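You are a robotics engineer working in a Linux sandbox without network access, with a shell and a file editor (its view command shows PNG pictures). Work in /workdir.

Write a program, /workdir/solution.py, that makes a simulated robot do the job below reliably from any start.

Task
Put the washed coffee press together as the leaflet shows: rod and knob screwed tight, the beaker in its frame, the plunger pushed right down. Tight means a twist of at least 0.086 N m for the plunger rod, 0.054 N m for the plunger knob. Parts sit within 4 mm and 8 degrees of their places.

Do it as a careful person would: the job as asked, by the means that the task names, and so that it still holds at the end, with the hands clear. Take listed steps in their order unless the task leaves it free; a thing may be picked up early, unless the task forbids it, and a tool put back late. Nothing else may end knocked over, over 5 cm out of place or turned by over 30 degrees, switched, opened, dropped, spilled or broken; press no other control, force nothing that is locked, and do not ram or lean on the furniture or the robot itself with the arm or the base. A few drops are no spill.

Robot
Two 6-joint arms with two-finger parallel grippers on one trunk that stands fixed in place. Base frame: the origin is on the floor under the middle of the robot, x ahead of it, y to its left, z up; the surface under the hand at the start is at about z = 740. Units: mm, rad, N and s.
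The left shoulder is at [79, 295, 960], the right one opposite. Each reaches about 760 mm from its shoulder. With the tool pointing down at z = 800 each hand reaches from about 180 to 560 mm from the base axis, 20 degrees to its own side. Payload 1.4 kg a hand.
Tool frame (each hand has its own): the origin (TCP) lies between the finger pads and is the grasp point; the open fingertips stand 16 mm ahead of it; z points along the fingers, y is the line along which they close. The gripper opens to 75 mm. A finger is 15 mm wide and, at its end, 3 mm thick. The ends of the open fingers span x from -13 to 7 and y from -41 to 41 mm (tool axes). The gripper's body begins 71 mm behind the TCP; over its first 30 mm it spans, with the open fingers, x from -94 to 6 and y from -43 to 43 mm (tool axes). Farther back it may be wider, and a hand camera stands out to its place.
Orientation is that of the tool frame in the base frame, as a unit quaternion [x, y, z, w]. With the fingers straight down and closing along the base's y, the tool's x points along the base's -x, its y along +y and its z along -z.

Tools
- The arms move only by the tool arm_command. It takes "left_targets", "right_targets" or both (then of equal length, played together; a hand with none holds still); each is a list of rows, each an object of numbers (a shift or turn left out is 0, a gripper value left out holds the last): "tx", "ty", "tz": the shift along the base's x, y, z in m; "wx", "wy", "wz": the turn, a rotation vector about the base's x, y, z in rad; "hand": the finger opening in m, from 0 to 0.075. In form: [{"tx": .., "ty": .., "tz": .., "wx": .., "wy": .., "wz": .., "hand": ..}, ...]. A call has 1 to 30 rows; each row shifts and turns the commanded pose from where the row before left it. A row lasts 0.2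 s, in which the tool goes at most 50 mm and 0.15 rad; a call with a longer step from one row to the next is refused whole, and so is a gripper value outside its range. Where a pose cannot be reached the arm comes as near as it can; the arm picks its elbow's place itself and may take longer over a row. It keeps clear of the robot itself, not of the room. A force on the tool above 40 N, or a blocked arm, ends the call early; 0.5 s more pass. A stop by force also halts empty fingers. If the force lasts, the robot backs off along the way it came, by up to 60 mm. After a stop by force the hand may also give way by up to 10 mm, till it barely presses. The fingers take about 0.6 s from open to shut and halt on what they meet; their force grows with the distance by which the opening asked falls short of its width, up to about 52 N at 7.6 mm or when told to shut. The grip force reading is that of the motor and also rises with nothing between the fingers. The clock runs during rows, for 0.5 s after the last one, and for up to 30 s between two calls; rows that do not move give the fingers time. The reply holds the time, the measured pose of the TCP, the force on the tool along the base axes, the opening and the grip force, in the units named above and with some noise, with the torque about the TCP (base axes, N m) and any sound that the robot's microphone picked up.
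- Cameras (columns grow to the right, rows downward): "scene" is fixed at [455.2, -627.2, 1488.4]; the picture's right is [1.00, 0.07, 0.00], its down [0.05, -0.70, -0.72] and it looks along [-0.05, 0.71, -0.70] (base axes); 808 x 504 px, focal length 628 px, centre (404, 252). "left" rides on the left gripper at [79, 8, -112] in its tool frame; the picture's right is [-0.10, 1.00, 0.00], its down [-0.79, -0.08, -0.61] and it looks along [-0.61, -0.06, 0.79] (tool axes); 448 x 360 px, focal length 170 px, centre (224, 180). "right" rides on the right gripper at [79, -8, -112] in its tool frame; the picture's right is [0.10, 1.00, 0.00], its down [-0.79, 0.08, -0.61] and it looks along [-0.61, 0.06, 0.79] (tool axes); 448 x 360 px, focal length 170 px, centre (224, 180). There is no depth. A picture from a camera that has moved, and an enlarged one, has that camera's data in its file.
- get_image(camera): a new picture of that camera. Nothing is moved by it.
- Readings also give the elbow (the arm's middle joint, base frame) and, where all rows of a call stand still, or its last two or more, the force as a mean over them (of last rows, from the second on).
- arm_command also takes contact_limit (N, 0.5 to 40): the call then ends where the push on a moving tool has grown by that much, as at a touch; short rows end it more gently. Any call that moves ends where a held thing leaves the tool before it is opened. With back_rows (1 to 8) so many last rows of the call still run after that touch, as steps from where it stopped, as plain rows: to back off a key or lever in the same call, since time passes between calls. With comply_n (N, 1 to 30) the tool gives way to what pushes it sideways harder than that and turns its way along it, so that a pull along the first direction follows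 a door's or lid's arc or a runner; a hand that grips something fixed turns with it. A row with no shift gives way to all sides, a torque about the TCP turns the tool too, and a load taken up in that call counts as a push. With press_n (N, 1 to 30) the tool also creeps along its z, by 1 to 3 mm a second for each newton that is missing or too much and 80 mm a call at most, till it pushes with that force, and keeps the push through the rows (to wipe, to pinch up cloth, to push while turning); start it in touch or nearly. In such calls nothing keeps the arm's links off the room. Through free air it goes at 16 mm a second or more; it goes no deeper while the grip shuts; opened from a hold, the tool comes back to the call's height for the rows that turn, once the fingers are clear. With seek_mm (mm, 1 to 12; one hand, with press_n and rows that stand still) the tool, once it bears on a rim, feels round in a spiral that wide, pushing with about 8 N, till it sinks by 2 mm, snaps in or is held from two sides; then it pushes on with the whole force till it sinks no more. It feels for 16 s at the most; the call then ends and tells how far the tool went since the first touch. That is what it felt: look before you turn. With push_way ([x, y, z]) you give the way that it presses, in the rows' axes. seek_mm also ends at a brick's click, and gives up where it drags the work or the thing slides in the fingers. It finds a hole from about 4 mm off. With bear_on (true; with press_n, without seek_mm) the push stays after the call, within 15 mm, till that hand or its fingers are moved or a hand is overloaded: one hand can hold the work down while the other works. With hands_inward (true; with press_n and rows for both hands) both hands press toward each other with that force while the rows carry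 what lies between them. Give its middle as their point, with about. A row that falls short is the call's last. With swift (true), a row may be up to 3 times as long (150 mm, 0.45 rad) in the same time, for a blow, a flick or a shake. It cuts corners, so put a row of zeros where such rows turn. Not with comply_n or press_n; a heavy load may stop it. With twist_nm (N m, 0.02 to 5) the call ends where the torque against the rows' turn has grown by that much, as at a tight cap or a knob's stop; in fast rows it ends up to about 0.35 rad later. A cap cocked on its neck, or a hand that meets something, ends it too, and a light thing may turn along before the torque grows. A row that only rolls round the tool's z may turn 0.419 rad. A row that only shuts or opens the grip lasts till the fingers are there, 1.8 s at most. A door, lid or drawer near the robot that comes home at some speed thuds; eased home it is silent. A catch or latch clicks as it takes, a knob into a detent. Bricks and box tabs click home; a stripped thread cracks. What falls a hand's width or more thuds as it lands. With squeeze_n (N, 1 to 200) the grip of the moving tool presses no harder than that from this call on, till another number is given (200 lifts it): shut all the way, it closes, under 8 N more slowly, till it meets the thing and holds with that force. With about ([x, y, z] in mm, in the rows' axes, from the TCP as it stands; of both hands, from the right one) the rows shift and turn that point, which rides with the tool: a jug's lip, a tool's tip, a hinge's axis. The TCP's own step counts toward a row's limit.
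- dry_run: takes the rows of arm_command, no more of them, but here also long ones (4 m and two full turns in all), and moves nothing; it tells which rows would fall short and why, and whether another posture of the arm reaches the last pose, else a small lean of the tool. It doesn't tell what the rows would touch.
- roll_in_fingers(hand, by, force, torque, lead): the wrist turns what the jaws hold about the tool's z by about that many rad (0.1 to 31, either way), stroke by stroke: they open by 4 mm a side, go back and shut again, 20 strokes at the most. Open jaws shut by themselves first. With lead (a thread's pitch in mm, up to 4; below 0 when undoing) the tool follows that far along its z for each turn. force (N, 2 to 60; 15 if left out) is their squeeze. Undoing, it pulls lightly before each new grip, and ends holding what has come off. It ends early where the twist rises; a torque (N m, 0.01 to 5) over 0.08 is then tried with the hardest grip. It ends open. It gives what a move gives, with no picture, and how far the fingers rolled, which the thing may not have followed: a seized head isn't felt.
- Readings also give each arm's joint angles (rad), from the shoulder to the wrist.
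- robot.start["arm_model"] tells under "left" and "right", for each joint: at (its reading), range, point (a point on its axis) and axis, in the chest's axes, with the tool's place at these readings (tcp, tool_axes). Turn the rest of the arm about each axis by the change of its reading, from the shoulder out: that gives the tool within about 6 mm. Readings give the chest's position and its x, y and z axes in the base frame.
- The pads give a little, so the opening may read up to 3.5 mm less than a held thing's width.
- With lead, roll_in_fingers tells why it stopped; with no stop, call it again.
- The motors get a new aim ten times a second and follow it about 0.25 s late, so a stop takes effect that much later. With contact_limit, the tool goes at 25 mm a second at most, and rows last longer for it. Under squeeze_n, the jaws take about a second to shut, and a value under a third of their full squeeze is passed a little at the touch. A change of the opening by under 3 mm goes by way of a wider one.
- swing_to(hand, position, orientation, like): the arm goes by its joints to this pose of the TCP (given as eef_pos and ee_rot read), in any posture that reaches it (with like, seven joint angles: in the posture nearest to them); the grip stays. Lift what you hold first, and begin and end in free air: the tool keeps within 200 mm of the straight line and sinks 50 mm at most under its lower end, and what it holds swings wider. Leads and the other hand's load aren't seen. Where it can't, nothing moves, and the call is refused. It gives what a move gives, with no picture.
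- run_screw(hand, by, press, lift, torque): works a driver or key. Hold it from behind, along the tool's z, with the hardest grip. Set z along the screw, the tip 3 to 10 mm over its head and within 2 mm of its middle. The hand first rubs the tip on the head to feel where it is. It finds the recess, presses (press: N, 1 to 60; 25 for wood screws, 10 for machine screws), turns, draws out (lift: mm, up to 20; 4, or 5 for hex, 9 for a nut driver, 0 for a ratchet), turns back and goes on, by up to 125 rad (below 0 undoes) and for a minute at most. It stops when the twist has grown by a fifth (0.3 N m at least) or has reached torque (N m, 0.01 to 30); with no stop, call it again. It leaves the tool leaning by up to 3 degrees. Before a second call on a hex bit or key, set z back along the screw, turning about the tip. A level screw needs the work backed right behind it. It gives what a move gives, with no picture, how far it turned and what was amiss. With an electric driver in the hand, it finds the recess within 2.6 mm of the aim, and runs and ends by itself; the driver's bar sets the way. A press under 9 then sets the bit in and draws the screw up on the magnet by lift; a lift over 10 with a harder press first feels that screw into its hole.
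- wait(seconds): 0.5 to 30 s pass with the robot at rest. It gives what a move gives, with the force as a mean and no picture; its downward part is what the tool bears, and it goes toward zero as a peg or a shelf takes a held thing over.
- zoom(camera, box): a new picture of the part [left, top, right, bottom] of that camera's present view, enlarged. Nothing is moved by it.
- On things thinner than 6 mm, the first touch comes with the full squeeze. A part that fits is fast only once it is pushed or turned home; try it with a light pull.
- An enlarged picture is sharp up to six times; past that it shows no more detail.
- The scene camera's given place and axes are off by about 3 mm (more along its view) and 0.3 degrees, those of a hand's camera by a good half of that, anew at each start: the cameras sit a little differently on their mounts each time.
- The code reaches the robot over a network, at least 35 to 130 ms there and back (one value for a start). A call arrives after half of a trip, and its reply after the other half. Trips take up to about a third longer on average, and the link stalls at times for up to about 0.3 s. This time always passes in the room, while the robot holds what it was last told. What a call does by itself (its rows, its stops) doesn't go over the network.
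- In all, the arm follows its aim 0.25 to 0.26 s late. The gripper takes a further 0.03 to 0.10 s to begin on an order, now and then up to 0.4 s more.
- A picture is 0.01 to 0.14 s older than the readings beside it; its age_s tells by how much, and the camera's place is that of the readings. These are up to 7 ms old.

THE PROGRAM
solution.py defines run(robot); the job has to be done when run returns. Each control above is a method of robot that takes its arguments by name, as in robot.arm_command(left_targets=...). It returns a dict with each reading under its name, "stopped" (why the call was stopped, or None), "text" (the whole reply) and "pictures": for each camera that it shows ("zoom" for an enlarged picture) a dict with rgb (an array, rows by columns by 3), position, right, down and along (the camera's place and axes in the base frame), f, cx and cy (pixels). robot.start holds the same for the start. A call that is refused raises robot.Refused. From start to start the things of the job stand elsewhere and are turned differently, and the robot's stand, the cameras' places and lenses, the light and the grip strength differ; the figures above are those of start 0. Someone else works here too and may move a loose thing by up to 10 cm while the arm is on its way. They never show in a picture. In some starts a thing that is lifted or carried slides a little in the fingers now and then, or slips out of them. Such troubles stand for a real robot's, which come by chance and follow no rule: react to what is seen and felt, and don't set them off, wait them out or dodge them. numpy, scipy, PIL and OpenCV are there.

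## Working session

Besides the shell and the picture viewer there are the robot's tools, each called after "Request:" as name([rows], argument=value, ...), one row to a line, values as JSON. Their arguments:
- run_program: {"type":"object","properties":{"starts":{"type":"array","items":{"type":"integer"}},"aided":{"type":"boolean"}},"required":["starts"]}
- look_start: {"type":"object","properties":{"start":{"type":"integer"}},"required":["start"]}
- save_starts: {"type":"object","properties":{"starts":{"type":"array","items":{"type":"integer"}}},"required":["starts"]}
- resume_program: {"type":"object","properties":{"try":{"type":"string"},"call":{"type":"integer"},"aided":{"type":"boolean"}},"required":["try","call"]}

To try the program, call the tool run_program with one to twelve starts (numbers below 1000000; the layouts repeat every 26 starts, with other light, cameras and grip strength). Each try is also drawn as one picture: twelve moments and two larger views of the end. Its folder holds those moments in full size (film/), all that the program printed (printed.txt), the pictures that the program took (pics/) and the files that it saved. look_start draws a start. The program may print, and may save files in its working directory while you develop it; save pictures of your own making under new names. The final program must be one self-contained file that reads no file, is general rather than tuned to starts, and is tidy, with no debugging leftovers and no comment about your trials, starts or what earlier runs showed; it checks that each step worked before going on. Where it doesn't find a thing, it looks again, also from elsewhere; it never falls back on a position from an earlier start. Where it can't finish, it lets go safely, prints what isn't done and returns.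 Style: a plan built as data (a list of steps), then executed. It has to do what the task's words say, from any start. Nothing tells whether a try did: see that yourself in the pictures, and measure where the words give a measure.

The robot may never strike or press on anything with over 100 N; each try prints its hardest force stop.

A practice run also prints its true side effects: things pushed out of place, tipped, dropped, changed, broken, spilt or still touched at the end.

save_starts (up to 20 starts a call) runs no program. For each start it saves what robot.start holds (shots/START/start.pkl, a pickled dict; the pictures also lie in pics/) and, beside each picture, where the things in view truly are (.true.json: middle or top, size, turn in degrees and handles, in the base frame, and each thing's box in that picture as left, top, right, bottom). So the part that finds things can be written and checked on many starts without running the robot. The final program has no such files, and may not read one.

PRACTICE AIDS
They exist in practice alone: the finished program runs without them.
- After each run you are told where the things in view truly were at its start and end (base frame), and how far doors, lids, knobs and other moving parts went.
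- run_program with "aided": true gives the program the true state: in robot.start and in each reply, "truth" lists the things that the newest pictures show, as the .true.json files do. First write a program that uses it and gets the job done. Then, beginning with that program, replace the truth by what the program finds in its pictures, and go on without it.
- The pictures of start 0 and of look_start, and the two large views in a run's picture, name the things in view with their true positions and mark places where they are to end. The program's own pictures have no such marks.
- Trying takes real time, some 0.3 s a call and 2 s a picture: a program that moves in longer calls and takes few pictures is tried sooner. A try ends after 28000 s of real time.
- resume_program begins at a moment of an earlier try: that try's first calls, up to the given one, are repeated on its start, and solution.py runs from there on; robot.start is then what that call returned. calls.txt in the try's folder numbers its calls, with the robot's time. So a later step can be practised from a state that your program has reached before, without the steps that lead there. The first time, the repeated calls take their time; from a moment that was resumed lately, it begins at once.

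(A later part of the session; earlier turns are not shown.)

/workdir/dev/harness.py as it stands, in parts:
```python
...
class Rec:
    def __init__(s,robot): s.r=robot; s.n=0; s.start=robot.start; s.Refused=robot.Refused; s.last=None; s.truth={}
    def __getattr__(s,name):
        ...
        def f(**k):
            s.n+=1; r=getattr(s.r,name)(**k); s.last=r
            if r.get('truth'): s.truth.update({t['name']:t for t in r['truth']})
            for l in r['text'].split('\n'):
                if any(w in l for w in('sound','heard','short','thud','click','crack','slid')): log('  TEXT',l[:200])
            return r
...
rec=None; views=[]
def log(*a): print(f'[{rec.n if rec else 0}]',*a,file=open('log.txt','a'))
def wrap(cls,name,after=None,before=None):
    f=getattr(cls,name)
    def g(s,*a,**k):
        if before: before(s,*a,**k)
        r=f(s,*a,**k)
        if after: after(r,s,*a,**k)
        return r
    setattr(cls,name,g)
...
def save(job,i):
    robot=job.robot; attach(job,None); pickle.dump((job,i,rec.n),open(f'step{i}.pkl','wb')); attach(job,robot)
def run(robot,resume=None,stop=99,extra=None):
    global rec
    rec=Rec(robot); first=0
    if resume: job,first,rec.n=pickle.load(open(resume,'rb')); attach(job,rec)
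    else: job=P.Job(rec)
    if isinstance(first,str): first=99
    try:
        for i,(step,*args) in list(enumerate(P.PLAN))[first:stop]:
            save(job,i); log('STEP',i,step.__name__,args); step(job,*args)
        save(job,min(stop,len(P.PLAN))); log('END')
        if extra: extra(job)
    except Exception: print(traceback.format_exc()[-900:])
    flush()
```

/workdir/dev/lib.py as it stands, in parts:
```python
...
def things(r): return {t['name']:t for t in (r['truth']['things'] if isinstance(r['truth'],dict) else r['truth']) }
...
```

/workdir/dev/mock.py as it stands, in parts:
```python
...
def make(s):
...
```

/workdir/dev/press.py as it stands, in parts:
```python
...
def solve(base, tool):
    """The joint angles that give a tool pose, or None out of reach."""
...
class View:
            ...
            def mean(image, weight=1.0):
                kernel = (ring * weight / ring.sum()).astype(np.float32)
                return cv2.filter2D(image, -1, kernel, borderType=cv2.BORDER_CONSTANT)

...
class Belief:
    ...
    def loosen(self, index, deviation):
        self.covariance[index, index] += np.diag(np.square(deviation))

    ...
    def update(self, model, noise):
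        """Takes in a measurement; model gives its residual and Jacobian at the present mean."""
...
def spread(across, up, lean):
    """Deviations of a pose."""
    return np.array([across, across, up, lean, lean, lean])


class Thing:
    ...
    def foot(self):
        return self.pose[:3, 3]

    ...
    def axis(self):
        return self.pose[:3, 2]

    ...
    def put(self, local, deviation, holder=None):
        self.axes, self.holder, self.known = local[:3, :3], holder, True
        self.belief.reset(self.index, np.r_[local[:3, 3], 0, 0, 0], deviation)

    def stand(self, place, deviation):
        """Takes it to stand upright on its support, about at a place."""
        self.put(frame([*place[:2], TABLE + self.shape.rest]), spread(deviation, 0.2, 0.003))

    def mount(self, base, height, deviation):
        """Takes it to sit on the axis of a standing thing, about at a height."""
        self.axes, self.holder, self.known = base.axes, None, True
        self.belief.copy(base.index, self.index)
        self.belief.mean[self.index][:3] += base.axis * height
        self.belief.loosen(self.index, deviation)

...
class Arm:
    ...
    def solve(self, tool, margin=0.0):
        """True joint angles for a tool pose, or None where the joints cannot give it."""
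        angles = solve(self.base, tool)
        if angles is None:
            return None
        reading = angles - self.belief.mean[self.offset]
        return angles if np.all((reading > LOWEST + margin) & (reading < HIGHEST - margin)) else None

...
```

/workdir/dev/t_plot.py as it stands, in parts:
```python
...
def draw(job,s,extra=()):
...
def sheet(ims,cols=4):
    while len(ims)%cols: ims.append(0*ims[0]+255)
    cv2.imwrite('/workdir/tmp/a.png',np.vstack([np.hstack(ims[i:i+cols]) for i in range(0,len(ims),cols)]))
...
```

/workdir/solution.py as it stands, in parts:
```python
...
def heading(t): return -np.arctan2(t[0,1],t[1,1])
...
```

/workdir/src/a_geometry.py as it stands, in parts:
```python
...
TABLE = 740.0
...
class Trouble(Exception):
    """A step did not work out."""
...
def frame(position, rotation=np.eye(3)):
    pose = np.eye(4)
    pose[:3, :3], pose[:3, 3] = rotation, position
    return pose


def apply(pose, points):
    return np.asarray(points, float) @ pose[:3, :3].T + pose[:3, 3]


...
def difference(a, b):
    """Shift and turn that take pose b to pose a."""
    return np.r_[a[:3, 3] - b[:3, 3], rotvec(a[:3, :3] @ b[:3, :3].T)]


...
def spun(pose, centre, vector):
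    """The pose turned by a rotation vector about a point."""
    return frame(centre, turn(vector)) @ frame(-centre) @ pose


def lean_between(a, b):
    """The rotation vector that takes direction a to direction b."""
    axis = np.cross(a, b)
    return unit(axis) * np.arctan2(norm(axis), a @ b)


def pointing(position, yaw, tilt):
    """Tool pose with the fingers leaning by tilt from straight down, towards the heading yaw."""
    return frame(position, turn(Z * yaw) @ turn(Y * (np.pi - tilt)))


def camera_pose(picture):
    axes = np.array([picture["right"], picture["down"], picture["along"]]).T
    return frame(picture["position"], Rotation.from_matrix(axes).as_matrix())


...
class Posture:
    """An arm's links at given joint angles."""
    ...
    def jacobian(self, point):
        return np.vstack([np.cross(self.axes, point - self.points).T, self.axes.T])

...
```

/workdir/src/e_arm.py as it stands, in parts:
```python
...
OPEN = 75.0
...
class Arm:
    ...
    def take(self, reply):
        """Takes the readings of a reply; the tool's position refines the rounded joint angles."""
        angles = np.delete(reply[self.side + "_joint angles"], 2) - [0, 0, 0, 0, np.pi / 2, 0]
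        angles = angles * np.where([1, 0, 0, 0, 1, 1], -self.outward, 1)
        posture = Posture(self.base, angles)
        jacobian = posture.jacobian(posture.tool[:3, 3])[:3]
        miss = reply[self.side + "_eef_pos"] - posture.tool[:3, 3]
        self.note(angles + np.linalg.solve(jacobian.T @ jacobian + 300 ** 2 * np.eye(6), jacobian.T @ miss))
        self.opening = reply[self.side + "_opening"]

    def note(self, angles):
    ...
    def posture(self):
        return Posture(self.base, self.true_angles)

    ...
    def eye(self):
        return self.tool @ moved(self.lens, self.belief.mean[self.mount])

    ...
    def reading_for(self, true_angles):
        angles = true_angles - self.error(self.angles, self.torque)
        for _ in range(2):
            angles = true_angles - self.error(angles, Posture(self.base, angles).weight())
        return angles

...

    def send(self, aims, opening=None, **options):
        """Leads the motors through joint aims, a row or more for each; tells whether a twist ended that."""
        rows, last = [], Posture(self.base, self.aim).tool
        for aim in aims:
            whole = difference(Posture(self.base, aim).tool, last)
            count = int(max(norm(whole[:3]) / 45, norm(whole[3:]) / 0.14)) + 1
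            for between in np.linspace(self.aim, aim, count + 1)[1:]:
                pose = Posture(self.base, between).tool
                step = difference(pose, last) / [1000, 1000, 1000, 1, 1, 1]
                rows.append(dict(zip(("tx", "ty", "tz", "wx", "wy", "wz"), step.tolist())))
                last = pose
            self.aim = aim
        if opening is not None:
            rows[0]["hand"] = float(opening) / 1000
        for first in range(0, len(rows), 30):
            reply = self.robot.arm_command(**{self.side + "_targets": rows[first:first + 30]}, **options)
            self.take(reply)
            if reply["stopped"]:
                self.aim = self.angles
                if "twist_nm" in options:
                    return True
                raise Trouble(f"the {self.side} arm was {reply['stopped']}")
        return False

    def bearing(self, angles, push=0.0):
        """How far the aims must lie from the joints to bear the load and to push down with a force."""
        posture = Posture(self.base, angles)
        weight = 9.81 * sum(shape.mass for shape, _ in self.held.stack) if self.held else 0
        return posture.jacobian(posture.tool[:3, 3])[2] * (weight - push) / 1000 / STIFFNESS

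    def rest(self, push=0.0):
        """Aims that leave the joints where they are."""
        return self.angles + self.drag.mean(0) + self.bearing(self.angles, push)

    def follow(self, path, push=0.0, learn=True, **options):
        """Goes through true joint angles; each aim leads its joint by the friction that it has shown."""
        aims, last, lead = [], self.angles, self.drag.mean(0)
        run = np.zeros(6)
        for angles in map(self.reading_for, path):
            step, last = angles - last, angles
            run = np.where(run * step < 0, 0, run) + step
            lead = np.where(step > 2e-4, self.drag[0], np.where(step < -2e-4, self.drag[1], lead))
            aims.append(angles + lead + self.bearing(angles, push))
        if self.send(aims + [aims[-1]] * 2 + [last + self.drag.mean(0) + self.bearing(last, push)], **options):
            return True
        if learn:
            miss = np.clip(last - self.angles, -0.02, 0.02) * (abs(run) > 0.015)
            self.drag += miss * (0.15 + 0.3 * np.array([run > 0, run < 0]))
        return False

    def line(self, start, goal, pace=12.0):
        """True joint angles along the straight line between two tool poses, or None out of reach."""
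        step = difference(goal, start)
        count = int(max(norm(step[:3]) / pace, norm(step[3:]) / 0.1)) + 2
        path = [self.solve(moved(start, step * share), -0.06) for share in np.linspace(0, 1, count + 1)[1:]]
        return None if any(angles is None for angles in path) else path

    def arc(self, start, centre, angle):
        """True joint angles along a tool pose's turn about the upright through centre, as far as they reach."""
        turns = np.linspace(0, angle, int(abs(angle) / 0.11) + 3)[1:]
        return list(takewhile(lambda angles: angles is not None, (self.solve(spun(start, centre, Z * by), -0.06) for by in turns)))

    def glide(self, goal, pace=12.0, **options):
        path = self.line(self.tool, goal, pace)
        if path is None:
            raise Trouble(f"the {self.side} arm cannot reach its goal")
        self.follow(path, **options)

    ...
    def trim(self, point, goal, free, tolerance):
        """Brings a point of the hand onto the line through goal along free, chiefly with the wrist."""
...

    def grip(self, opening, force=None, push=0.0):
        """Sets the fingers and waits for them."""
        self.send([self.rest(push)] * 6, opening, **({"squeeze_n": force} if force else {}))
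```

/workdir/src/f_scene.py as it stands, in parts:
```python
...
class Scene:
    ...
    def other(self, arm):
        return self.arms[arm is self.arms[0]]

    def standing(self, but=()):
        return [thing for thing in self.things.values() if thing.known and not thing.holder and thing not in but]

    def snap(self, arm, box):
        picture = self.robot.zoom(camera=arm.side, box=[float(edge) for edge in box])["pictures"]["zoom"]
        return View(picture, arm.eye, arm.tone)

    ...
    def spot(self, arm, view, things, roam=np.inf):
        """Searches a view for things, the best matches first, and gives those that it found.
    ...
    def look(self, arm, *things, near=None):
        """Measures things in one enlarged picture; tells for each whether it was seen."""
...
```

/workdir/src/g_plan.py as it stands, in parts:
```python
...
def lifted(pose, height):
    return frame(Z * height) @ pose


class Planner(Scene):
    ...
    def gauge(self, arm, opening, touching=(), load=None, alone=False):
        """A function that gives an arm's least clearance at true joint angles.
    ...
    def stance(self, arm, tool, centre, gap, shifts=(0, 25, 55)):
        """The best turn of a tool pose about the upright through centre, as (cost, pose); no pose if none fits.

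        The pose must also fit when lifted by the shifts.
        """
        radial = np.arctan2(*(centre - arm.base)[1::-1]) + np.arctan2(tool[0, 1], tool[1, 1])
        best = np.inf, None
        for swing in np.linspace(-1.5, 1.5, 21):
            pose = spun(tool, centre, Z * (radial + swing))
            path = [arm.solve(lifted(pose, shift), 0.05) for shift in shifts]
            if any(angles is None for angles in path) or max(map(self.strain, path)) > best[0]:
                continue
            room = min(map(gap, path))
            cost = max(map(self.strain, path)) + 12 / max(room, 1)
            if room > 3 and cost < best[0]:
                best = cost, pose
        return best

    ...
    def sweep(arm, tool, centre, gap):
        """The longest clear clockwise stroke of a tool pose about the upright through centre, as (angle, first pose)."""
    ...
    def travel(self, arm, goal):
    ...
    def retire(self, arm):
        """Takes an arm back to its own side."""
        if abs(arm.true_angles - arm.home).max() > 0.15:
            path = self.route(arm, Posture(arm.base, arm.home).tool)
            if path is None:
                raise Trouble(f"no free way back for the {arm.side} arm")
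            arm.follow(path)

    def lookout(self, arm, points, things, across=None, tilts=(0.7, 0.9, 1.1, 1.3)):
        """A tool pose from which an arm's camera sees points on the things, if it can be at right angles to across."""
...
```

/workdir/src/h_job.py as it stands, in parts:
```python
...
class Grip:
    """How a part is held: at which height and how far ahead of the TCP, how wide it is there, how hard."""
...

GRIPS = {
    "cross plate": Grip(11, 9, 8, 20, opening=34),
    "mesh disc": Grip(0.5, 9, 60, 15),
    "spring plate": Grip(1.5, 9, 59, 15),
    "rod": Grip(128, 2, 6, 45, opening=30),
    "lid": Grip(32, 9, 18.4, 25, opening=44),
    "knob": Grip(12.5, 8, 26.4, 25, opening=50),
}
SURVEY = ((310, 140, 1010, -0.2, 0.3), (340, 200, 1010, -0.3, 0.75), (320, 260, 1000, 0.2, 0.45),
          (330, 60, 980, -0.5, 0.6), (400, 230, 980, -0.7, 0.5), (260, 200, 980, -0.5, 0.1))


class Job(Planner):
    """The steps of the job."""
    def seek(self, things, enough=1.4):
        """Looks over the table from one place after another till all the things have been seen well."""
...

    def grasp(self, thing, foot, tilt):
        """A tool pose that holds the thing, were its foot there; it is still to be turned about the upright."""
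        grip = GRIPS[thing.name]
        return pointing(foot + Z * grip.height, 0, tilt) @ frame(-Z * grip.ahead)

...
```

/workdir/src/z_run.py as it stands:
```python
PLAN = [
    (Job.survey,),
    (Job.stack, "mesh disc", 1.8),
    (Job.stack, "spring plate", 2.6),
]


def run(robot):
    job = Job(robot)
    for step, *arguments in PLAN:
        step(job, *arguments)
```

```bash
cd /workdir; cp -r src src_old1; python3 - <<'E'
p='src/e_arm.py'; s=open(p).read()
a=s.index("    def send(self"); b=s.index("    def bearing(")
s=s[:a]+'''    def command(self, rows, **options):
        reply = self.robot.arm_command(**{self.side + "_targets": rows}, **options)
        self.take(reply)
        if reply["stopped"]:
            self.aim = self.angles
            raise Trouble(f"the {self.side} arm {reply['stopped']}")

    def send(self, aims, swift=False):
        """Leads the motors through joint aims, a row or more for each."""
        rows, last = [], Posture(self.base, self.aim).tool
        for aim in aims:
            whole = difference(Posture(self.base, aim).tool, last)
            count = int(max(norm(whole[:3]) / 45, norm(whole[3:]) / 0.14) / (3 if swift else 1)) + 1
            for between in np.linspace(self.aim, aim, count + 1)[1:]:
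                pose = Posture(self.base, between).tool
                step = difference(pose, last) / [1000, 1000, 1000, 1, 1, 1]
                rows.append(dict(zip(("tx", "ty", "tz", "wx", "wy", "wz"), step.tolist())))
                last = pose
            self.aim = aim
        for first in range(0, len(rows), 30):
            self.command(rows[first:first + 30], swift=swift)

    def grip(self, opening, force=200):
        """Sets the fingers and waits for them."""
        self.command([{"hand": opening / 1000}] + [{"tx": 0.0}] * (0 if opening else 2), squeeze_n=force)

'''+s[b:]
a=s.index("    def follow(self"); b=s.index("    def line(")
s=s[:a]+'''    def leads(self, path, push=0.0):
        """Aims for a path of true joint angles; each leads its joint by the friction that it has shown."""
        aims, last, lead = [], self.angles, self.drag.mean(0)
        for angles, force in zip(map(self.reading_for, path), np.broadcast_to(push, len(path))):
            step, last = angles - last, angles
            lead = np.where(step > 2e-4, self.drag[0], np.where(step < -2e-4, self.drag[1], lead))
            aims.append(angles + lead + self.bearing(angles, force))
        return aims

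    def follow(self, path, push=0.0, learn=True, swift=False):
        """Goes through true joint angles, comes to rest at the last, and learns from what it fell short."""
        aims, end, run = self.leads(path, push), self.reading_for(path[-1]), np.zeros(6)
        for step in np.diff([self.true_angles, *path], axis=0):
            run = np.where(run * step < 0, 0, run) + step
        self.send(aims + [aims[-1]] * 2 + [end + self.drag.mean(0) + self.bearing(end, push)], swift)
        if learn:
            miss = np.clip(end - self.angles, -0.02, 0.02) * (abs(run) > 0.015)
            self.drag += miss * (0.15 + 0.3 * np.array([run > 0, run < 0]))

'''+s[b:]
s=s.replace('''    def arc(self, start, centre, angle):''','''    def arc(self, start, centre, angle, pace=0.11):''').replace("int(abs(angle) / 0.11)","int(abs(angle) / pace)")
a=s.index("    def grip(self, opening, force=None"); b=s.index("# -----",a) if "# -----" in s[a:] else len(s)
s=s[:a]+'''    def wiggle(self, push):
        """Circles the hand a little from the wrist while it pushes down."""
        centre, turns = self.rest(push), np.linspace(0, 4 * np.pi, 16)
        size = np.ptp(self.drag, axis=0) / 2 + np.linspace(0, 0.012, 16)[:, None]
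        self.send([centre] + list(centre + size * np.c_[np.zeros((16, 3)), np.cos(turns), np.sin(turns), 0 * turns]) + [centre])


'''+s[b:]
s=s.replace('''        self.opening = reply[self.side + "_opening"]
''','''        self.opening, self.twist = reply[self.side + "_opening"], reply[self.side + "_moment"][2]
        self.support = reply[self.side + "_wrist_force"][2]
''')
open(p,'w').write(s)

p='src/a_geometry.py'; s=open(p).read()
s=s.replace('''def camera_pose(''','''def heading(tool):
    return np.arctan2(-tool[0, 1], tool[1, 1])


def camera_pose(''')
open(p,'w').write(s)
p='src/g_plan.py'; s=open(p).read()
s=s.replace("np.arctan2(*(centre - arm.base)[1::-1]) + np.arctan2(tool[0, 1], tool[1, 1])","np.arctan2(*(centre - arm.base)[1::-1]) - heading(tool)")
open(p,'w').write(s)

p='src/h_job.py'; s=open(p).read()
head=s[:s.index("GRIPS = {")]; mid=s[s.index("SURVEY = "):s.index("    def grasp(self")]
s=head+'''GRIPS = {
    "cross plate": Grip(12.5, 10, 8, 25, opening=34),
    "mesh disc": Grip(0.5, 9, 60, 15),
    "spring plate": Grip(1.5, 9, 59, 15),
    "rod": Grip(128, 2, 6, 200, opening=30),
    "lid": Grip(32, 9, 18.4, 25, opening=44, tilts=(0.4, 0.55, 0.26, 0.7)),
    "knob": Grip(12.5, 8, 26.4, 35, opening=52),
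    "plunger": Grip(158.5, 5, 26.4, 200, opening=52, tilts=(0.55, 0.7, 0.4, 0.9, 1.1, 1.25)),
    "beaker": Grip(85, 4, 66, 35, tilts=(1.27,)),
}
'''+mid+'''    # ---- taking and leaving

    def grasp(self, thing, foot, tilt):
        """A tool pose that holds the thing, were its foot there; it is still to be turned about the upright."""
        grip = GRIPS[thing.name]
        return pointing(foot + Z * grip.height, 0, tilt) @ frame(-Z * grip.ahead)

    def choose_grasp(self, thing, goal, near=()):
        """The arm and tool pose that best take the thing, and then can put its foot at the goal."""
        grip, best = GRIPS[thing.name], (np.inf, None, None)
        for arm, (rank, tilt) in product(self.arms, enumerate(grip.tilts)):
            if arm.held or 0.3 * rank > best[0]:
                continue
            tool = self.grasp(thing, thing.foot, tilt)
            cost, pose = self.stance(arm, tool, thing.foot, self.gauge(arm, grip.opening, [thing], alone=True))
            if cost + 0.3 * rank < best[0]:
                gap = self.gauge(arm, grip.width + 10, [thing, *near], (thing, inv(tool) @ frame(thing.foot)), alone=True)
                cost += 0.3 * rank + self.stance(arm, self.grasp(thing, goal, tilt), goal, gap, (0, 30))[0]
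                best = min(best, (cost, arm, pose), key=lambda choice: choice[0])
        if best[1] is None:
            raise Trouble(f"no way to take the {thing.name}")
        return best[1:]

    def relocate(self, arm, thing):
        """Searches for a thing that is not where it was: first from where the arm is, then over the whole table."""
        thing.merit = 0.0
        if not self.spot(arm, self.snap(arm, [74, 0, 374, 241]), [thing], 130):
            thing.known = False
            self.seek([thing], 0.7)

    def pick(self, thing, goal, near=()):
        """Takes a thing up so that it can be brought to the goal; gives the arm that holds it."""
        grip = GRIPS[thing.name]
        for _ in range(5):
            if thing.holder:
                return thing.holder
            arm, pose = self.choose_grasp(thing, goal, near)
            offset = inv(frame(thing.foot)) @ pose
            self.retire(self.other(arm))
            arm.grip(grip.opening)
            self.travel(arm, lifted(pose, 55))
            if not self.look(arm, thing)[0]:
                self.relocate(arm, thing)
                continue
            arm.glide(frame(thing.foot + Z * 12) @ offset)
            if self.look(arm, thing)[0]:
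                arm.reach(frame(thing.foot) @ offset)
                self.close_on(arm, thing)
            if not thing.holder:
                arm.grip(grip.opening)
                arm.glide(frame(thing.foot + Z * 55) @ offset)
        raise Trouble(f"could not take the {thing.name}")

    def close_on(self, arm, thing):
        """Shuts the fingers on a thing and lifts it, if it comes along."""
        grip = GRIPS[thing.name]
        arm.grip(0, grip.force)
        if not self.between(arm, thing):
            return
        local, place = inv(arm.tool) @ thing.pose, thing.foot
        local[1, 3] -= apply(local, Z * grip.height)[1]
        thing.put(local, [1.5, 0.8, 1.5, 0.02, 0.05, 0.02], arm)
        arm.held = thing
        arm.glide(lifted(arm.tool, 30), 6)
        if not self.between(arm, thing):
            arm.held = None
            thing.stand(place, 3)

    @staticmethod
    def between(arm, thing):
        """Whether the fingers stand as wide as the thing."""
        return -4 < arm.opening - GRIPS[thing.name].width < 2

    def release(self, arm):
        thing = arm.held
        arm.send([arm.rest()])
        arm.grip(min(GRIPS[thing.name].width + 18, OPEN))
        arm.held = None

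    def carrying_pose(self, arm, foot, near=()):
        """The best tool pose that holds the load upright with its foot at a place."""
        thing = arm.held
        tool = spun(arm.tool, thing.foot, lean_between(thing.axis, Z))
        gap = self.gauge(arm, arm.opening + 10, [thing, *near], (thing, thing.local), alone=True)
        pose = self.stance(arm, frame(foot - thing.foot) @ tool, foot, gap, (0, 30))[1]
        if pose is None:
            raise Trouble(f"no way to bring the {thing.name} to its place")
        return pose

    def set_down(self, arm, place):
        thing = arm.held
        self.travel(arm, lifted(self.carrying_pose(arm, place), 25))
        self.look(arm, thing)
        arm.glide(frame(place - Z * 2 - thing.foot) @ spun(arm.tool, thing.foot, lean_between(thing.axis, Z)), 5, learn=False)
        place = thing.foot
        self.release(arm)
        thing.stand(place, 2)
        arm.glide(lifted(arm.tool, 45))
        if not self.look(arm, thing)[0]:
            raise Trouble(f"the {thing.name} does not stand where it was put")

    # ---- putting one part on another

    def watch(self, arm, target, mouth):
        """Measures an arm's load and its target with both cameras."""
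        thing = arm.held
        for _ in range(2):
            seen = np.array([self.look(eye, target, thing, near=target.point(mouth)) for eye in (self.other(arm), arm)]).any(0)
            if not self.between(arm, thing):
                raise Trouble(f"the {thing.name} is out of the hand")
            if seen.all():
                return
            self.belief.loosen(target.index, spread(3, 0, 0) * ~seen[0])
            self.belief.loosen(thing.index, spread(3, 3, 0.1) * ~seen[1])
        raise Trouble(f"lost sight of the {thing.name} or the {target.name}")

    def align(self, arm, target, mouth, entry, tolerance, hover=9.0):
        """Holds the load so that a turn of the shoulder alone takes its entry to the target's mouth.

        Both are heights on their thing's axis. Gives how far the entry is above the mouth.
        """
        thing = arm.held
        for _ in range(12):
            self.watch(arm, target, mouth)
            point, goal = thing.point(entry), target.point(mouth)
            way, lean = arm.posture.jacobian(point)[:3, 1], lean_between(thing.axis, target.axis)
            above = (point - goal)[2]
            miss = norm(point - goal - way * above / way[2])
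            if norm(lean) > 0.04 or miss > 5 or not 3 < above < hover + 7:
                arm.glide(frame(goal + way * hover / way[2] - point) @ spun(arm.tool, point, lean), 6)
            elif miss > tolerance:
                arm.trim(point, goal, way, tolerance / 2)
            else:
                return above
        raise Trouble(f"could not line the {thing.name} up")

    def insert(self, thing, target, mouth, depth, tolerance, entry=0.0):
        """Takes a thing and brings its entry about depth below a target's mouth; gives the arm that holds it.

        The last bit is a turn of the shoulder alone: the other joints stick meanwhile, which makes that way true.
        """
        arm = self.pick(thing, target.point(mouth - entry), [target])
        watcher = self.other(arm)
        self.retire(watcher)
        self.travel(arm, lifted(self.carrying_pose(arm, target.point(mouth - entry), [target]), 30))
        self.look(arm, thing, target)
        points = np.array([target.point(mouth + up) + out for up in (-8, 0, 10, 25) for out in (0 * X, 8 * X, -8 * X, 8 * Y, -8 * Y)])
        self.travel(watcher, self.lookout(watcher, points, [target], points[0] - arm.eye[:3, 3]))
        for _ in range(4):
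            descent = self.align(arm, target, mouth, entry, tolerance) + depth + 3
            shoulder = np.eye(6)[1] / -arm.posture.jacobian(thing.point(entry))[2, 1]
            arm.follow([arm.true_angles + shoulder * down for down in np.linspace(0, descent, 9)[1:]], learn=False)
            for again in (True, False):
                self.belief.loosen(target.index, spread(2, 0, 0))
                self.belief.loosen(thing.index, [0.5, 0.2, 0.5, 0.01, 0.03, 0.01])
                self.watch(arm, target, mouth)
                offset = thing.point(entry) - target.point(mouth)
                if offset[2] < -0.6 * depth and norm(offset[:2]) < 2 + 2 * tolerance:
                    return arm
                if again:
                    arm.wiggle(3)
            arm.glide(lifted(arm.tool, 14), 6)
        raise Trouble(f"the {thing.name} does not go onto the {target.name}")

    def seat(self, eyes, thing, base, height, doubt):
        """Measures how high a thing sits on a base that was just let go."""
        base.stand(base.foot, 2)
        thing.mount(base, height, spread(0.25, doubt, 0.01))
        if not np.any([self.look(eye, base, thing, near=thing.foot) for eye in eyes], 0).all():
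            raise Trouble(f"the {thing.name} is not seen on the {base.name}")
        return (thing.foot - base.foot)[2]

    @staticmethod
    def join(base, thing, height):
        base.parts.update({name: height + foot for name, foot in thing.parts.items()})
        thing.known = False

    def stroke(self, arm, centre, angle, push):
        """Turns the tool clockwise about the upright, pushing down harder towards the end; gives the twist there."""
        path = arm.arc(arm.tool, centre, -angle, 0.22)
        arm.send(arm.leads(path, np.interp(np.arange(len(path))[::-1], [3, 7], [push, 7])), swift=True)
        twist = arm.twist
        arm.send([arm.rest()])
        return twist

    # ---- the steps

    def make_room(self):
        """Stands the cross plate where both hands can work on it."""
        base = self.things["cross plate"]
        place = self.free_place(base)
        if norm(place - base.foot) > 1:
            self.set_down(self.pick(base, place), place)

    def stack(self, name, foot):
        """Lays a disc over the cross plate's stud, where its foot comes to that height."""
        disc, base = self.things[name], self.things["cross plate"]
        arm = self.insert(disc, base, 18, 6, 0.5)
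        self.release(arm)
        arm.glide(lifted(arm.tool, 45))
        if self.seat(self.arms, disc, base, foot, 2) > foot + 2.5:
            raise Trouble(f"the {name} does not lie flat")
        self.join(base, disc, foot)

    def screw(self, name, mouth, foot, tight, push):
        """Screws a part onto the plunger's upper end at mouth, till its foot is at that height and it is tight."""
        thing, base, grip = self.things[name], self.things["cross plate"], GRIPS[name]
        arm = self.insert(thing, base, mouth, 3, 0.45)
        self.retire(self.other(arm))
        self.stroke(arm, thing.point(grip.height), 1.5, 7)
        height, twists = (thing.foot - base.foot)[2], []
        base.stand(thing.foot, 2)
        self.release(arm)
        thing.mount(base, height, spread(0.25, 1.5, 0.01))
        for _ in range(26):
            gap = self.gauge(arm, arm.opening, [thing, base])
            angle, pose = max((self.sweep(arm, self.grasp(thing, thing.foot, tilt), thing.foot, gap) for tilt in (0.26, 0.4)),
                              key=lambda sweep: round(sweep[0], 1))
            offset, back = inv(frame(thing.foot)) @ pose, (heading(pose) - heading(arm.tool) + 1) % (2 * np.pi) - 1
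            arm.follow(arm.arc(spun(pose, thing.foot, -Z * back), thing.foot, back, 0.22), swift=True)
            height = self.seat([arm], thing, base, height - 0.4, 1.0)
            if norm(difference(frame(thing.foot) @ offset, arm.tool)[:3]) > 2.5:
                arm.reach(frame(thing.foot) @ offset, 2.5)
            arm.grip(0, grip.force)
            if not self.between(arm, thing):
                raise Trouble(f"the fingers missed the {name}")
            twists.append(self.stroke(arm, thing.point(grip.height), angle, push))
            arm.grip(grip.width + 18)
            if height < foot + 1.5 and len(twists) > 4 and twists[-1] - np.median(twists[:6]) > 1.25 * tight:
                arm.glide(lifted(arm.tool, 45))
                self.seat([arm], thing, base, foot, 1.0)
                self.join(base, thing, foot)
                return
        raise Trouble(f"the {name} does not get tight")

    def thread_lid(self):
        """Slides the lid down the rod, as far as the hand can go, and lets it settle."""
        lid, base = self.things["lid"], self.things["cross plate"]
        top = base.height
        arm = self.insert(lid, base, top, 10, 0.5, entry=20)
        room = (65 + GRIPS["lid"].ahead) / -arm.tool[2, 2]
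        shift = base.point(top - room) - lid.point(GRIPS["lid"].height)
        arm.glide(frame(shift) @ spun(arm.tool, lid.foot, lean_between(lid.axis, Z)), 6, learn=False)
        self.release(arm)
        arm.glide(lifted(arm.tool, room + 15))
        height = self.seat(self.arms, lid, base, 10, 3)
        self.join(base, lid, height)


'''
open(p,'w').write(s)
p='src/g_plan.py'; s=open(p).read()
s=s.rstrip()+'''

    def free_place(self, thing):
        """A place among the parts, and so on the table, that is roomy and near both arms."""
        others = self.standing([thing])
        columns = np.array([column for other in others for column in other.columns()] + self.board)
        hull = cv2.convexHull(np.float32([other.foot[:2] for other in self.standing()]))
        grid = [place for place in product(range(250, 600, 8), range(-300, 301, 8)) if cv2.pointPolygonTest(hull, place, True) > -25]
        places = np.array([thing.foot[:2], *grid])
        gaps = norm(places[:, None] - columns[:, :2], axis=2) - columns[:, 2]
        crowding = np.maximum(np.where(columns[:, 3] > TABLE + 50, 100, 60) - gaps, 0).max(1)
        reach = np.array([norm(places - arm.base[:2], axis=1) for arm in self.arms])
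        cost = (crowding / 20) ** 2 + (np.maximum(reach.max(0) - 440, 0) / 30) ** 2 + 100 * (gaps.min(1) < 42)
        cost[0] -= 0.7
        return np.r_[places[cost.argmin()], TABLE]


'''
open(p,'w').write(s)
open('src/z_run.py','w').write('''PLAN = [
    (Job.survey,),
    (Job.make_room,),
    (Job.stack, "mesh disc", 2.1),
    (Job.stack, "spring plate", 3.2),
    (Job.screw, "rod", 18, 7, 0.086, 17),
    (Job.thread_lid,),
    (Job.screw, "knob", 155, 146, 0.054, 13),
]


def run(robot):
    job = Job(robot)
    for step, *arguments in PLAN:
        step(job, *arguments)
''')
E
sh dev/build.sh; cat > /tmp/t.py <<'E'
import sys; sys.path.insert(0,'/workdir/dev')
from t_plot import *
ims=[]
for s in range(13):
    job=make(s); p=job.free_place(job.things['cross plate']); ims.append(draw(job,s,[p])); print(s,p[:2].round(),[int(norm(p[:2]-a.base[:2])) for a in job.arms],end='; ')
sheet(ims,5)
E
python3 /tmp/t.py
```

```text
0 [378. -36.] [462, 413]; 1 [303.   5.] [381, 389]; 2 [ 298. -116.] [479, 300]; 3 [355.   7.] [415, 425]; 4 [367. -20.] [443, 415]; 5 [290. -68.] [433, 326]; 6 [322. -60.] [445, 355]; 7 [346.  68.] [368, 466]; 8 [418.  -4.] [469, 464]; 9 [ 306. -132.] [497, 297]; 10 [386.   4.] [440, 445]; 11 [330.  44.] [372, 437]; 12 [322. -52.] [438, 360]; 
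```

View /workdir/tmp/a.png

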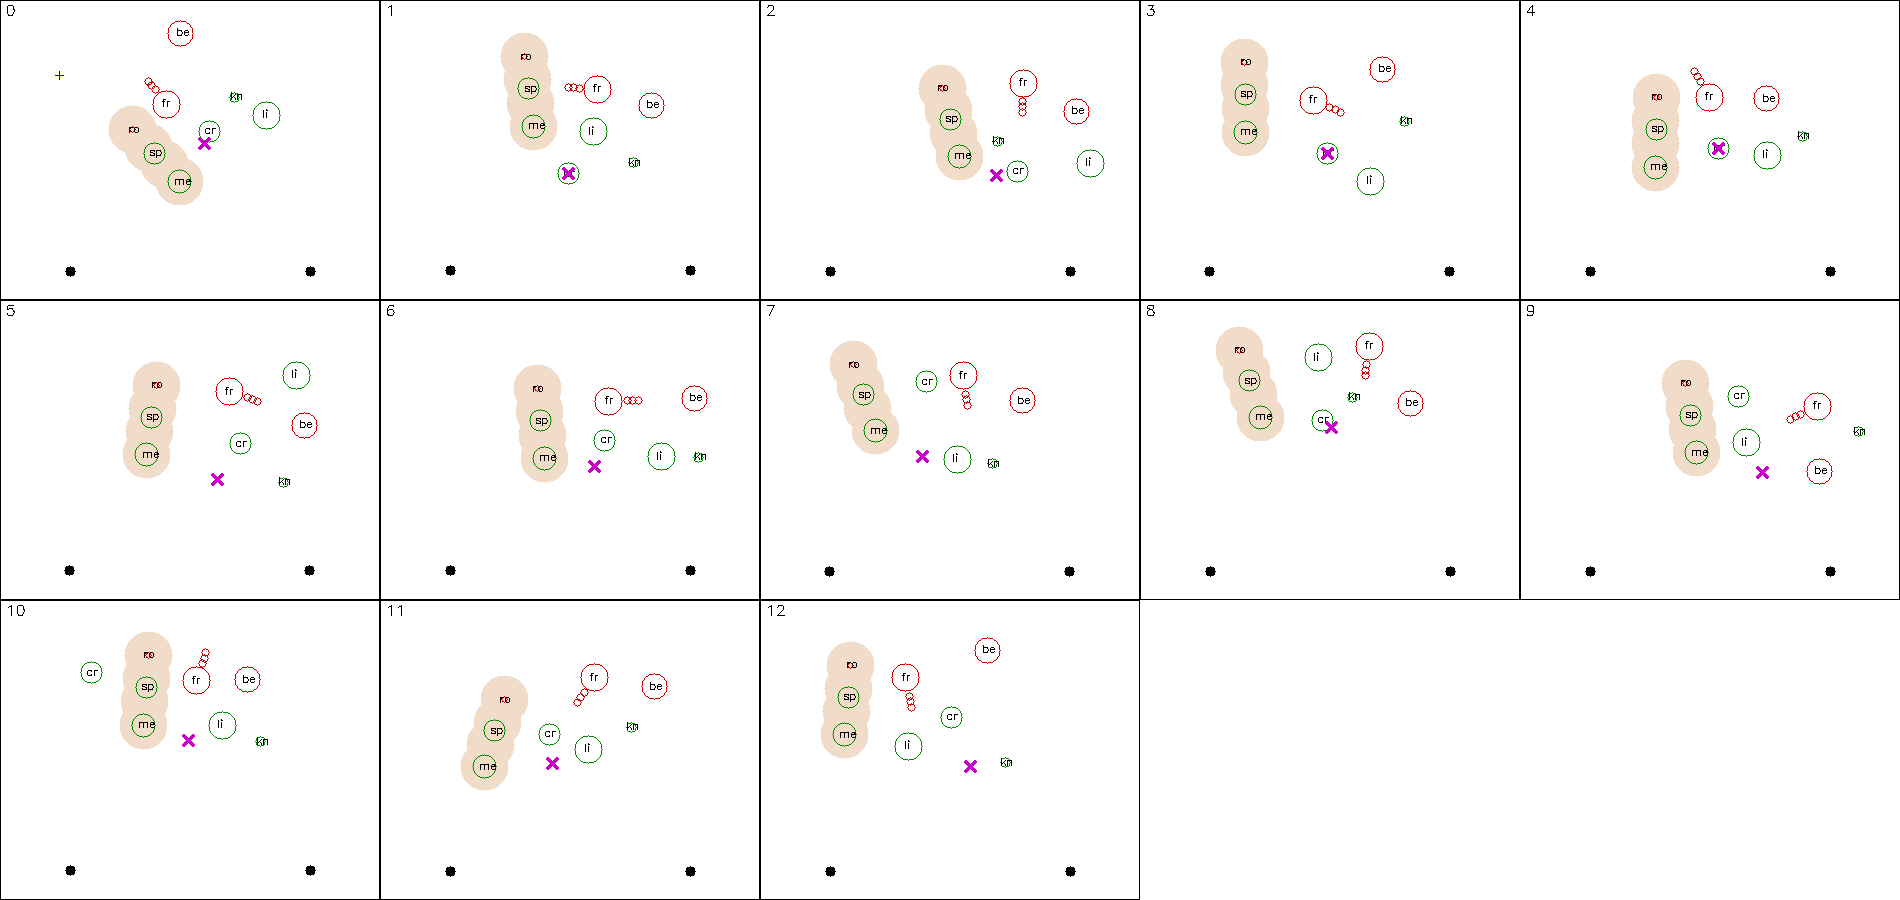

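```bash
cd /workdir; cat > dev/hooks.py <<'E'
from harness import *
import harness as H
from press import *
D=[1,1,1,57,57,57]
wrap(Job,'choose_grasp',lambda r,s,t,*a:log('grasp',t.name,r[0].side,'tilt %.2f'%np.arccos(-r[1][2,2]),r[0].solve(r[1])*57.3))
wrap(Arm,'grip',lambda r,s,o,*a,**k:log('  grip',s.side[0],o,'->',s.opening))
wrap(Arm,'glide',lambda r,s,g,*a,**k:log('  glide',s.side[0],'miss',difference(g,s.tool)*D))
st={}
wrap(Arm,'nudge',lambda r,s,d:log('  nudge',(d*1e3)[2:5],((s.angles-st['q'])*1e3)),lambda s,d:st.update(q=s.angles))
wrap(Arm,'wiggle',lambda r,s,d:log('wiggle'))
wrap(Planner,'travel',lambda r,s,a,g:log('  travel',a.side[0],g[:3,3],'miss',difference(g,a.tool)*D))
wrap(Job,'watch',lambda r,s,a,t,m:log(' rel',a.held.foot-t.point(m),'lean',lean_between(a.held.axis,t.axis)[:2]*57.3))
wrap(Job,'align',lambda r,s,*a:log('aligned %.1f'%r))
wrap(Job,'seat',lambda r,s,e,t,b,*a:log('seat',t.name,'%.1f'%r,b.foot[:2],'off',difference(s.grasp(t,t.foot,0)@frame(Z*GRIPS[t.name].ahead),e[0].tool@frame(Z*GRIPS[t.name].ahead))[:3] if len(e)==1 else ''))
wrap(Job,'stroke',lambda r,s,a,c,ang,p:log('stroke %.1f twist %.2f'%(ang,r)))
wrap(Job,'relocate',None,lambda s,a,t:log('RELOCATE',t.name))
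wrap(Job,'insert',lambda r,s,t,*a,**k:(log('inserted'),save(s,f'in{H.rec.n}')))
E
python3 - <<'E'
s=open('/workdir/dev/harness.py').read()
s=s.replace("save(job,i); log('STEP',i,step.__name__,args);","save(job,i); log('STEP',i,step.__name__,args,'t',rec.clock,time.strftime('%H:%M:%S'));")
s=s.replace("s.last=None; s.truth={}","s.last=None; s.truth={}; s.clock=0").replace("s.last=r\n","s.last=r; s.clock=r.get('clock',s.clock)\n")
s=s.replace("log('END')","log('END',rec.clock,time.strftime('%H:%M:%S'))")
s=s.replace("    except Exception: print(traceback.format_exc()[-900:])","    except Exception as e: log('FAIL',traceback.format_exc()); print(f'[{rec.n}]',repr(e))")
s=s.replace("            for l in r['text']","            if r.get('stopped'): log('STOP',r['stopped'])\n            for l in r['text']")
open('/workdir/dev/harness.py','w').write(s)
E
cat > dev/dev_solution.py <<'E'
import sys; sys.path.insert(0,'/workdir/dev')
import harness as H, hooks
def run(robot): H.run(robot)
E
cp dev/dev_solution.py solution.py; cat > dev/lg.sh <<'E'
#!/bin/sh
# lg.sh RUN [from-call [to-call]] : the log without the routine lines
f=$(ls -d /workdir/runs/$1* | tail -1)/log.txt
awk -v a=${2:-0} -v b=${3:-99999} '{n=$1; gsub(/[][]/,"",n); if (n+0>=a && n+0<=b) print}' $f | grep -v -E "${SKIP:-^\[[0-9]+\]   +(nudge|grip|glide|travel|[lr] [a-z ]+ ok|spot)|\]  rel}" | sed -E 's/ +/ /g' | cut -c1-${W:-170}
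E
chmod +x dev/lg.sh
```

```text
(no output)
```

Request:
run_program(starts=[4,7,9])

```text
start 4: the program ran to its end; ended at 153 s after 68 calls; force stops 0; side effects: press mesh is still touched; picture: runs/024_start4/film.png
truly, at the start (base frame, mm): cross plate middle [367.0, -20.0, 749.0], turned -124.0 degrees; mesh disc middle [320.0, 136.0, 759.0], turned -90.0 degrees; spring plate middle [415.0, 135.0, 760.0], turned -90.0 degrees; press lid middle [350.0, -143.0, 759.0], turned -54.0 degrees; glass beaker middle [491.0, -142.0, 799.0], turned 106.0 degrees; press frame middle [513.0, 12.0, 793.0], turned 31.0 degrees; plunger rod middle [495.0, 135.0, 822.0], turned 180.0 degrees; plunger knob middle [397.0, -231.0, 752.0], turned -162.0 degrees; drying board middle [400.0, 135.0, 749.0], turned -90.0 degrees; pizza box lid flap middle [435.0, 378.0, 741.0], turned to 0.0 degrees (shut 90.0, open 0.0); tea towel middle [387.0, -407.0, 757.0]
truly, at the end (base frame, mm): cross plate middle [364.0, -18.0, 749.0], turned -124.0 degrees; mesh disc middle [364.0, -17.0, 750.0], turned -148.0 degrees; spring plate middle [415.0, 135.0, 760.0], turned -90.0 degrees; press lid middle [350.0, -143.0, 759.0], turned -54.0 degrees; glass beaker middle [491.0, -142.0, 799.0], turned 106.0 degrees; press frame middle [513.0, 12.0, 793.0], turned 31.0 degrees; plunger rod middle [495.0, 135.0, 822.0], turned 180.0 degrees; plunger knob middle [397.0, -231.0, 752.0], turned -162.0 degrees; drying board middle [400.0, 135.0, 749.0], turned -90.0 degrees; tea towel middle [387.0, -407.0, 757.0]; leaflet middle [740.0, 48.0, 873.0], turned -79.0 degrees; pizza box lid flap middle [435.0, 378.0, 741.0], turned to 0.0 degrees (shut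 90.0, open 0.0)
truly, parts that move: pizza box lid flap turns from 90 (shut) to 0 (open) degrees: 0 at the start, 0 to 0 on the way, 0 at the end; pizza box right lid wing turns from 90 (shut) to 0 (open) degrees: 0 at the start, 0 to 0 on the way, 0 at the end; pizza box lid turns from 90 (shut) to 0 (open) degrees: 0 at the start, 0 to 0 on the way, 0 at the end; pizza box right back ear turns from 90 (shut) to 0 (open) degrees: 0 at the start, 0 to 0 on the way, 0 at the end; pizza box left lid wing turns from 90 (shut) to 0 (open) degrees: 0 at the start, 0 to 0 on the way, 0 at the end; pizza box back wall turns from 90 (shut) to 0 (open) degrees: -0 at the start, -0 to -0 on the way, -0 at the end
[68] Trouble('lost sight of the mesh disc or the cross plate')

start 7: the program ran to its end; ended at 222 s after 95 calls; force stops 0; side effects: press mesh is still touched; picture: runs/024_start7/film.png
truly, at the start (base frame, mm): cross plate middle [533.0, 59.0, 749.0], turned 79.0 degrees; mesh disc middle [411.0, 187.0, 759.0], turned -72.0 degrees; spring plate middle [501.0, 217.0, 760.0], turned -72.0 degrees; press lid middle [339.0, -18.0, 759.0], turned -12.0 degrees; glass beaker middle [486.0, -180.0, 799.0], turned -85.0 degrees; press frame middle [526.0, -37.0, 793.0], turned -173.0 degrees; plunger rod middle [576.0, 242.0, 822.0], turned -162.0 degrees; plunger knob middle [328.0, -106.0, 752.0], turned 116.0 degrees; tea towel middle [436.0, -407.0, 757.0]; drying board middle [486.0, 212.0, 749.0], turned -72.0 degrees; pizza box lid flap middle [485.0, 377.0, 741.0], turned to 0.0 degrees (shut 90.0, open 0.0); pizza box right lid wing middle [376.0, 487.0, 741.0], turned to 0.0 degrees (shut 90.0, open 0.0)
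truly, at the end (base frame, mm): cross plate middle [345.0, 72.0, 749.0], turned 93.0 degrees; mesh disc middle [344.0, 72.0, 751.0], turned -145.0 degrees; spring plate middle [501.0, 217.0, 760.0], turned -72.0 degrees; press lid middle [339.0, -18.0, 759.0], turned -12.0 degrees; glass beaker middle [486.0, -180.0, 799.0], turned -85.0 degrees; press frame middle [526.0, -37.0, 793.0], turned -173.0 degrees; plunger rod middle [576.0, 242.0, 822.0], turned -162.0 degrees; plunger knob middle [328.0, -106.0, 752.0], turned 116.0 degrees; drying board middle [486.0, 212.0, 749.0], turned -72.0 degrees; pizza box lid flap middle [485.0, 377.0, 741.0], turned to 0.0 degrees (shut 90.0, open 0.0); pizza box right lid wing middle [376.0, 487.0, 741.0], turned to 0.0 degrees (shut 90.0, open 0.0); tea towel middle [436.0, -407.0, 757.0]; leaflet middle [780.0, 20.0, 873.0], turned -85.0 degrees; pizza box lid middle [485.0, 491.0, 741.0], turned to 0.0 degrees (shut 90.0, open 0.0)
truly, parts that move: pizza box lid flap turns from 90 (shut) to 0 (open) degrees: 0 at the start, 0 to 0 on the way, 0 at the end; pizza box right lid wing turns from 90 (shut) to 0 (open) degrees: 0 at the start, 0 to 0 on the way, 0 at the end; pizza box lid turns from 90 (shut) to 0 (open) degrees: 0 at the start, 0 to 0 on the way, 0 at the end; pizza box right back ear turns from 90 (shut) to 0 (open) degrees: 0 at the start, 0 to 0 on the way, 0 at the end; pizza box left lid wing turns from 90 (shut) to 0 (open) degrees: 0 at the start, 0 to 0 on the way, 0 at the end
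[95] Trouble('lost sight of the mesh disc or the cross plate')

start 9: the program ran to its end; ended at 183 s after 84 calls; force stops 0; side effects: press mesh is still touched; picture: runs/024_start9/film.png
truly, at the start (base frame, mm): cross plate middle [497.0, -71.0, 749.0], turned -103.0 degrees; mesh disc middle [356.0, 34.0, 759.0], turned -81.0 degrees; spring plate middle [450.0, 49.0, 760.0], turned -81.0 degrees; press lid middle [381.0, -90.0, 759.0], turned -64.0 degrees; glass beaker middle [309.0, -273.0, 799.0], turned -98.0 degrees; press frame middle [462.0, -249.0, 793.0], turned 116.0 degrees; plunger rod middle [529.0, 61.0, 822.0], turned -171.0 degrees; plunger knob middle [408.0, -371.0, 752.0], turned 105.0 degrees; drying board middle [435.0, 47.0, 749.0], turned -81.0 degrees; pizza box lid flap middle [435.0, 227.0, 741.0], turned to 0.0 degrees (shut 90.0, open 0.0); pizza box right lid wing middle [326.0, 337.0, 741.0], turned to 0.0 degrees (shut 90.0, open 0.0); pizza box lid middle [435.0, 341.0, 741.0], turned to 0.0 degrees (shut 90.0, open 0.0); tea towel middle [386.0, -557.0, 757.0]
truly, at the end (base frame, mm): cross plate middle [304.0, -130.0, 749.0], turned -96.0 degrees; mesh disc middle [304.0, -131.0, 750.0], turned -78.0 degrees; spring plate middle [450.0, 49.0, 760.0], turned -81.0 degrees; press lid middle [381.0, -90.0, 759.0], turned -64.0 degrees; glass beaker middle [309.0, -273.0, 799.0], turned -98.0 degrees; press frame middle [462.0, -249.0, 793.0], turned 116.0 degrees; plunger rod middle [529.0, 61.0, 822.0], turned -171.0 degrees; plunger knob middle [408.0, -371.0, 752.0], turned 105.0 degrees; drying board middle [435.0, 47.0, 749.0], turned -81.0 degrees; pizza box lid flap middle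 [435.0, 227.0, 741.0], turned to 0.0 degrees (shut 90.0, open 0.0); pizza box right lid wing middle [326.0, 337.0, 741.0], turned to 0.0 degrees (shut 90.0, open 0.0); pizza box lid middle [435.0, 341.0, 741.0], turned to 0.0 degrees (shut 90.0, open 0.0); pizza box left lid wing middle [544.0, 337.0, 741.0], turned to 0.0 degrees (shut 90.0, open 0.0); tea towel middle [386.0, -557.0, 757.0]; leaflet middle [740.0, -98.0, 873.0], turned -95.0 degrees; pizza box right back ear middle [317.0, 460.0, 741.0], turned to 0.0 degrees (shut 90.0, open 0.0)
truly, parts that move: pizza box lid flap turns from 90 (shut) to 0 (open) degrees: 0 at the start, 0 to 0 on the way, 0 at the end; pizza box right lid wing turns from 90 (shut) to 0 (open) degrees: 0 at the start, 0 to 0 on the way, 0 at the end; pizza box lid turns from 90 (shut) to 0 (open) degrees: 0 at the start, 0 to 0 on the way, 0 at the end; pizza box left lid wing turns from 90 (shut) to 0 (open) degrees: 0 at the start, 0 to 0 on the way, 0 at the end; pizza box right back ear turns from 90 (shut) to 0 (open) degrees: 0 at the start, 0 to 0 on the way, 0 at the end; pizza box back wall turns from 90 (shut) to 0 (open) degrees: -0 at the start, -0 to -0 on the way, -0 at the end; pizza box right side turns from 90 (shut) to 0 (open) degrees: 0 at the start, 0 to 0 on the way, 0 at the end
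[84] Trouble('lost sight of the mesh disc or the cross plate')
```

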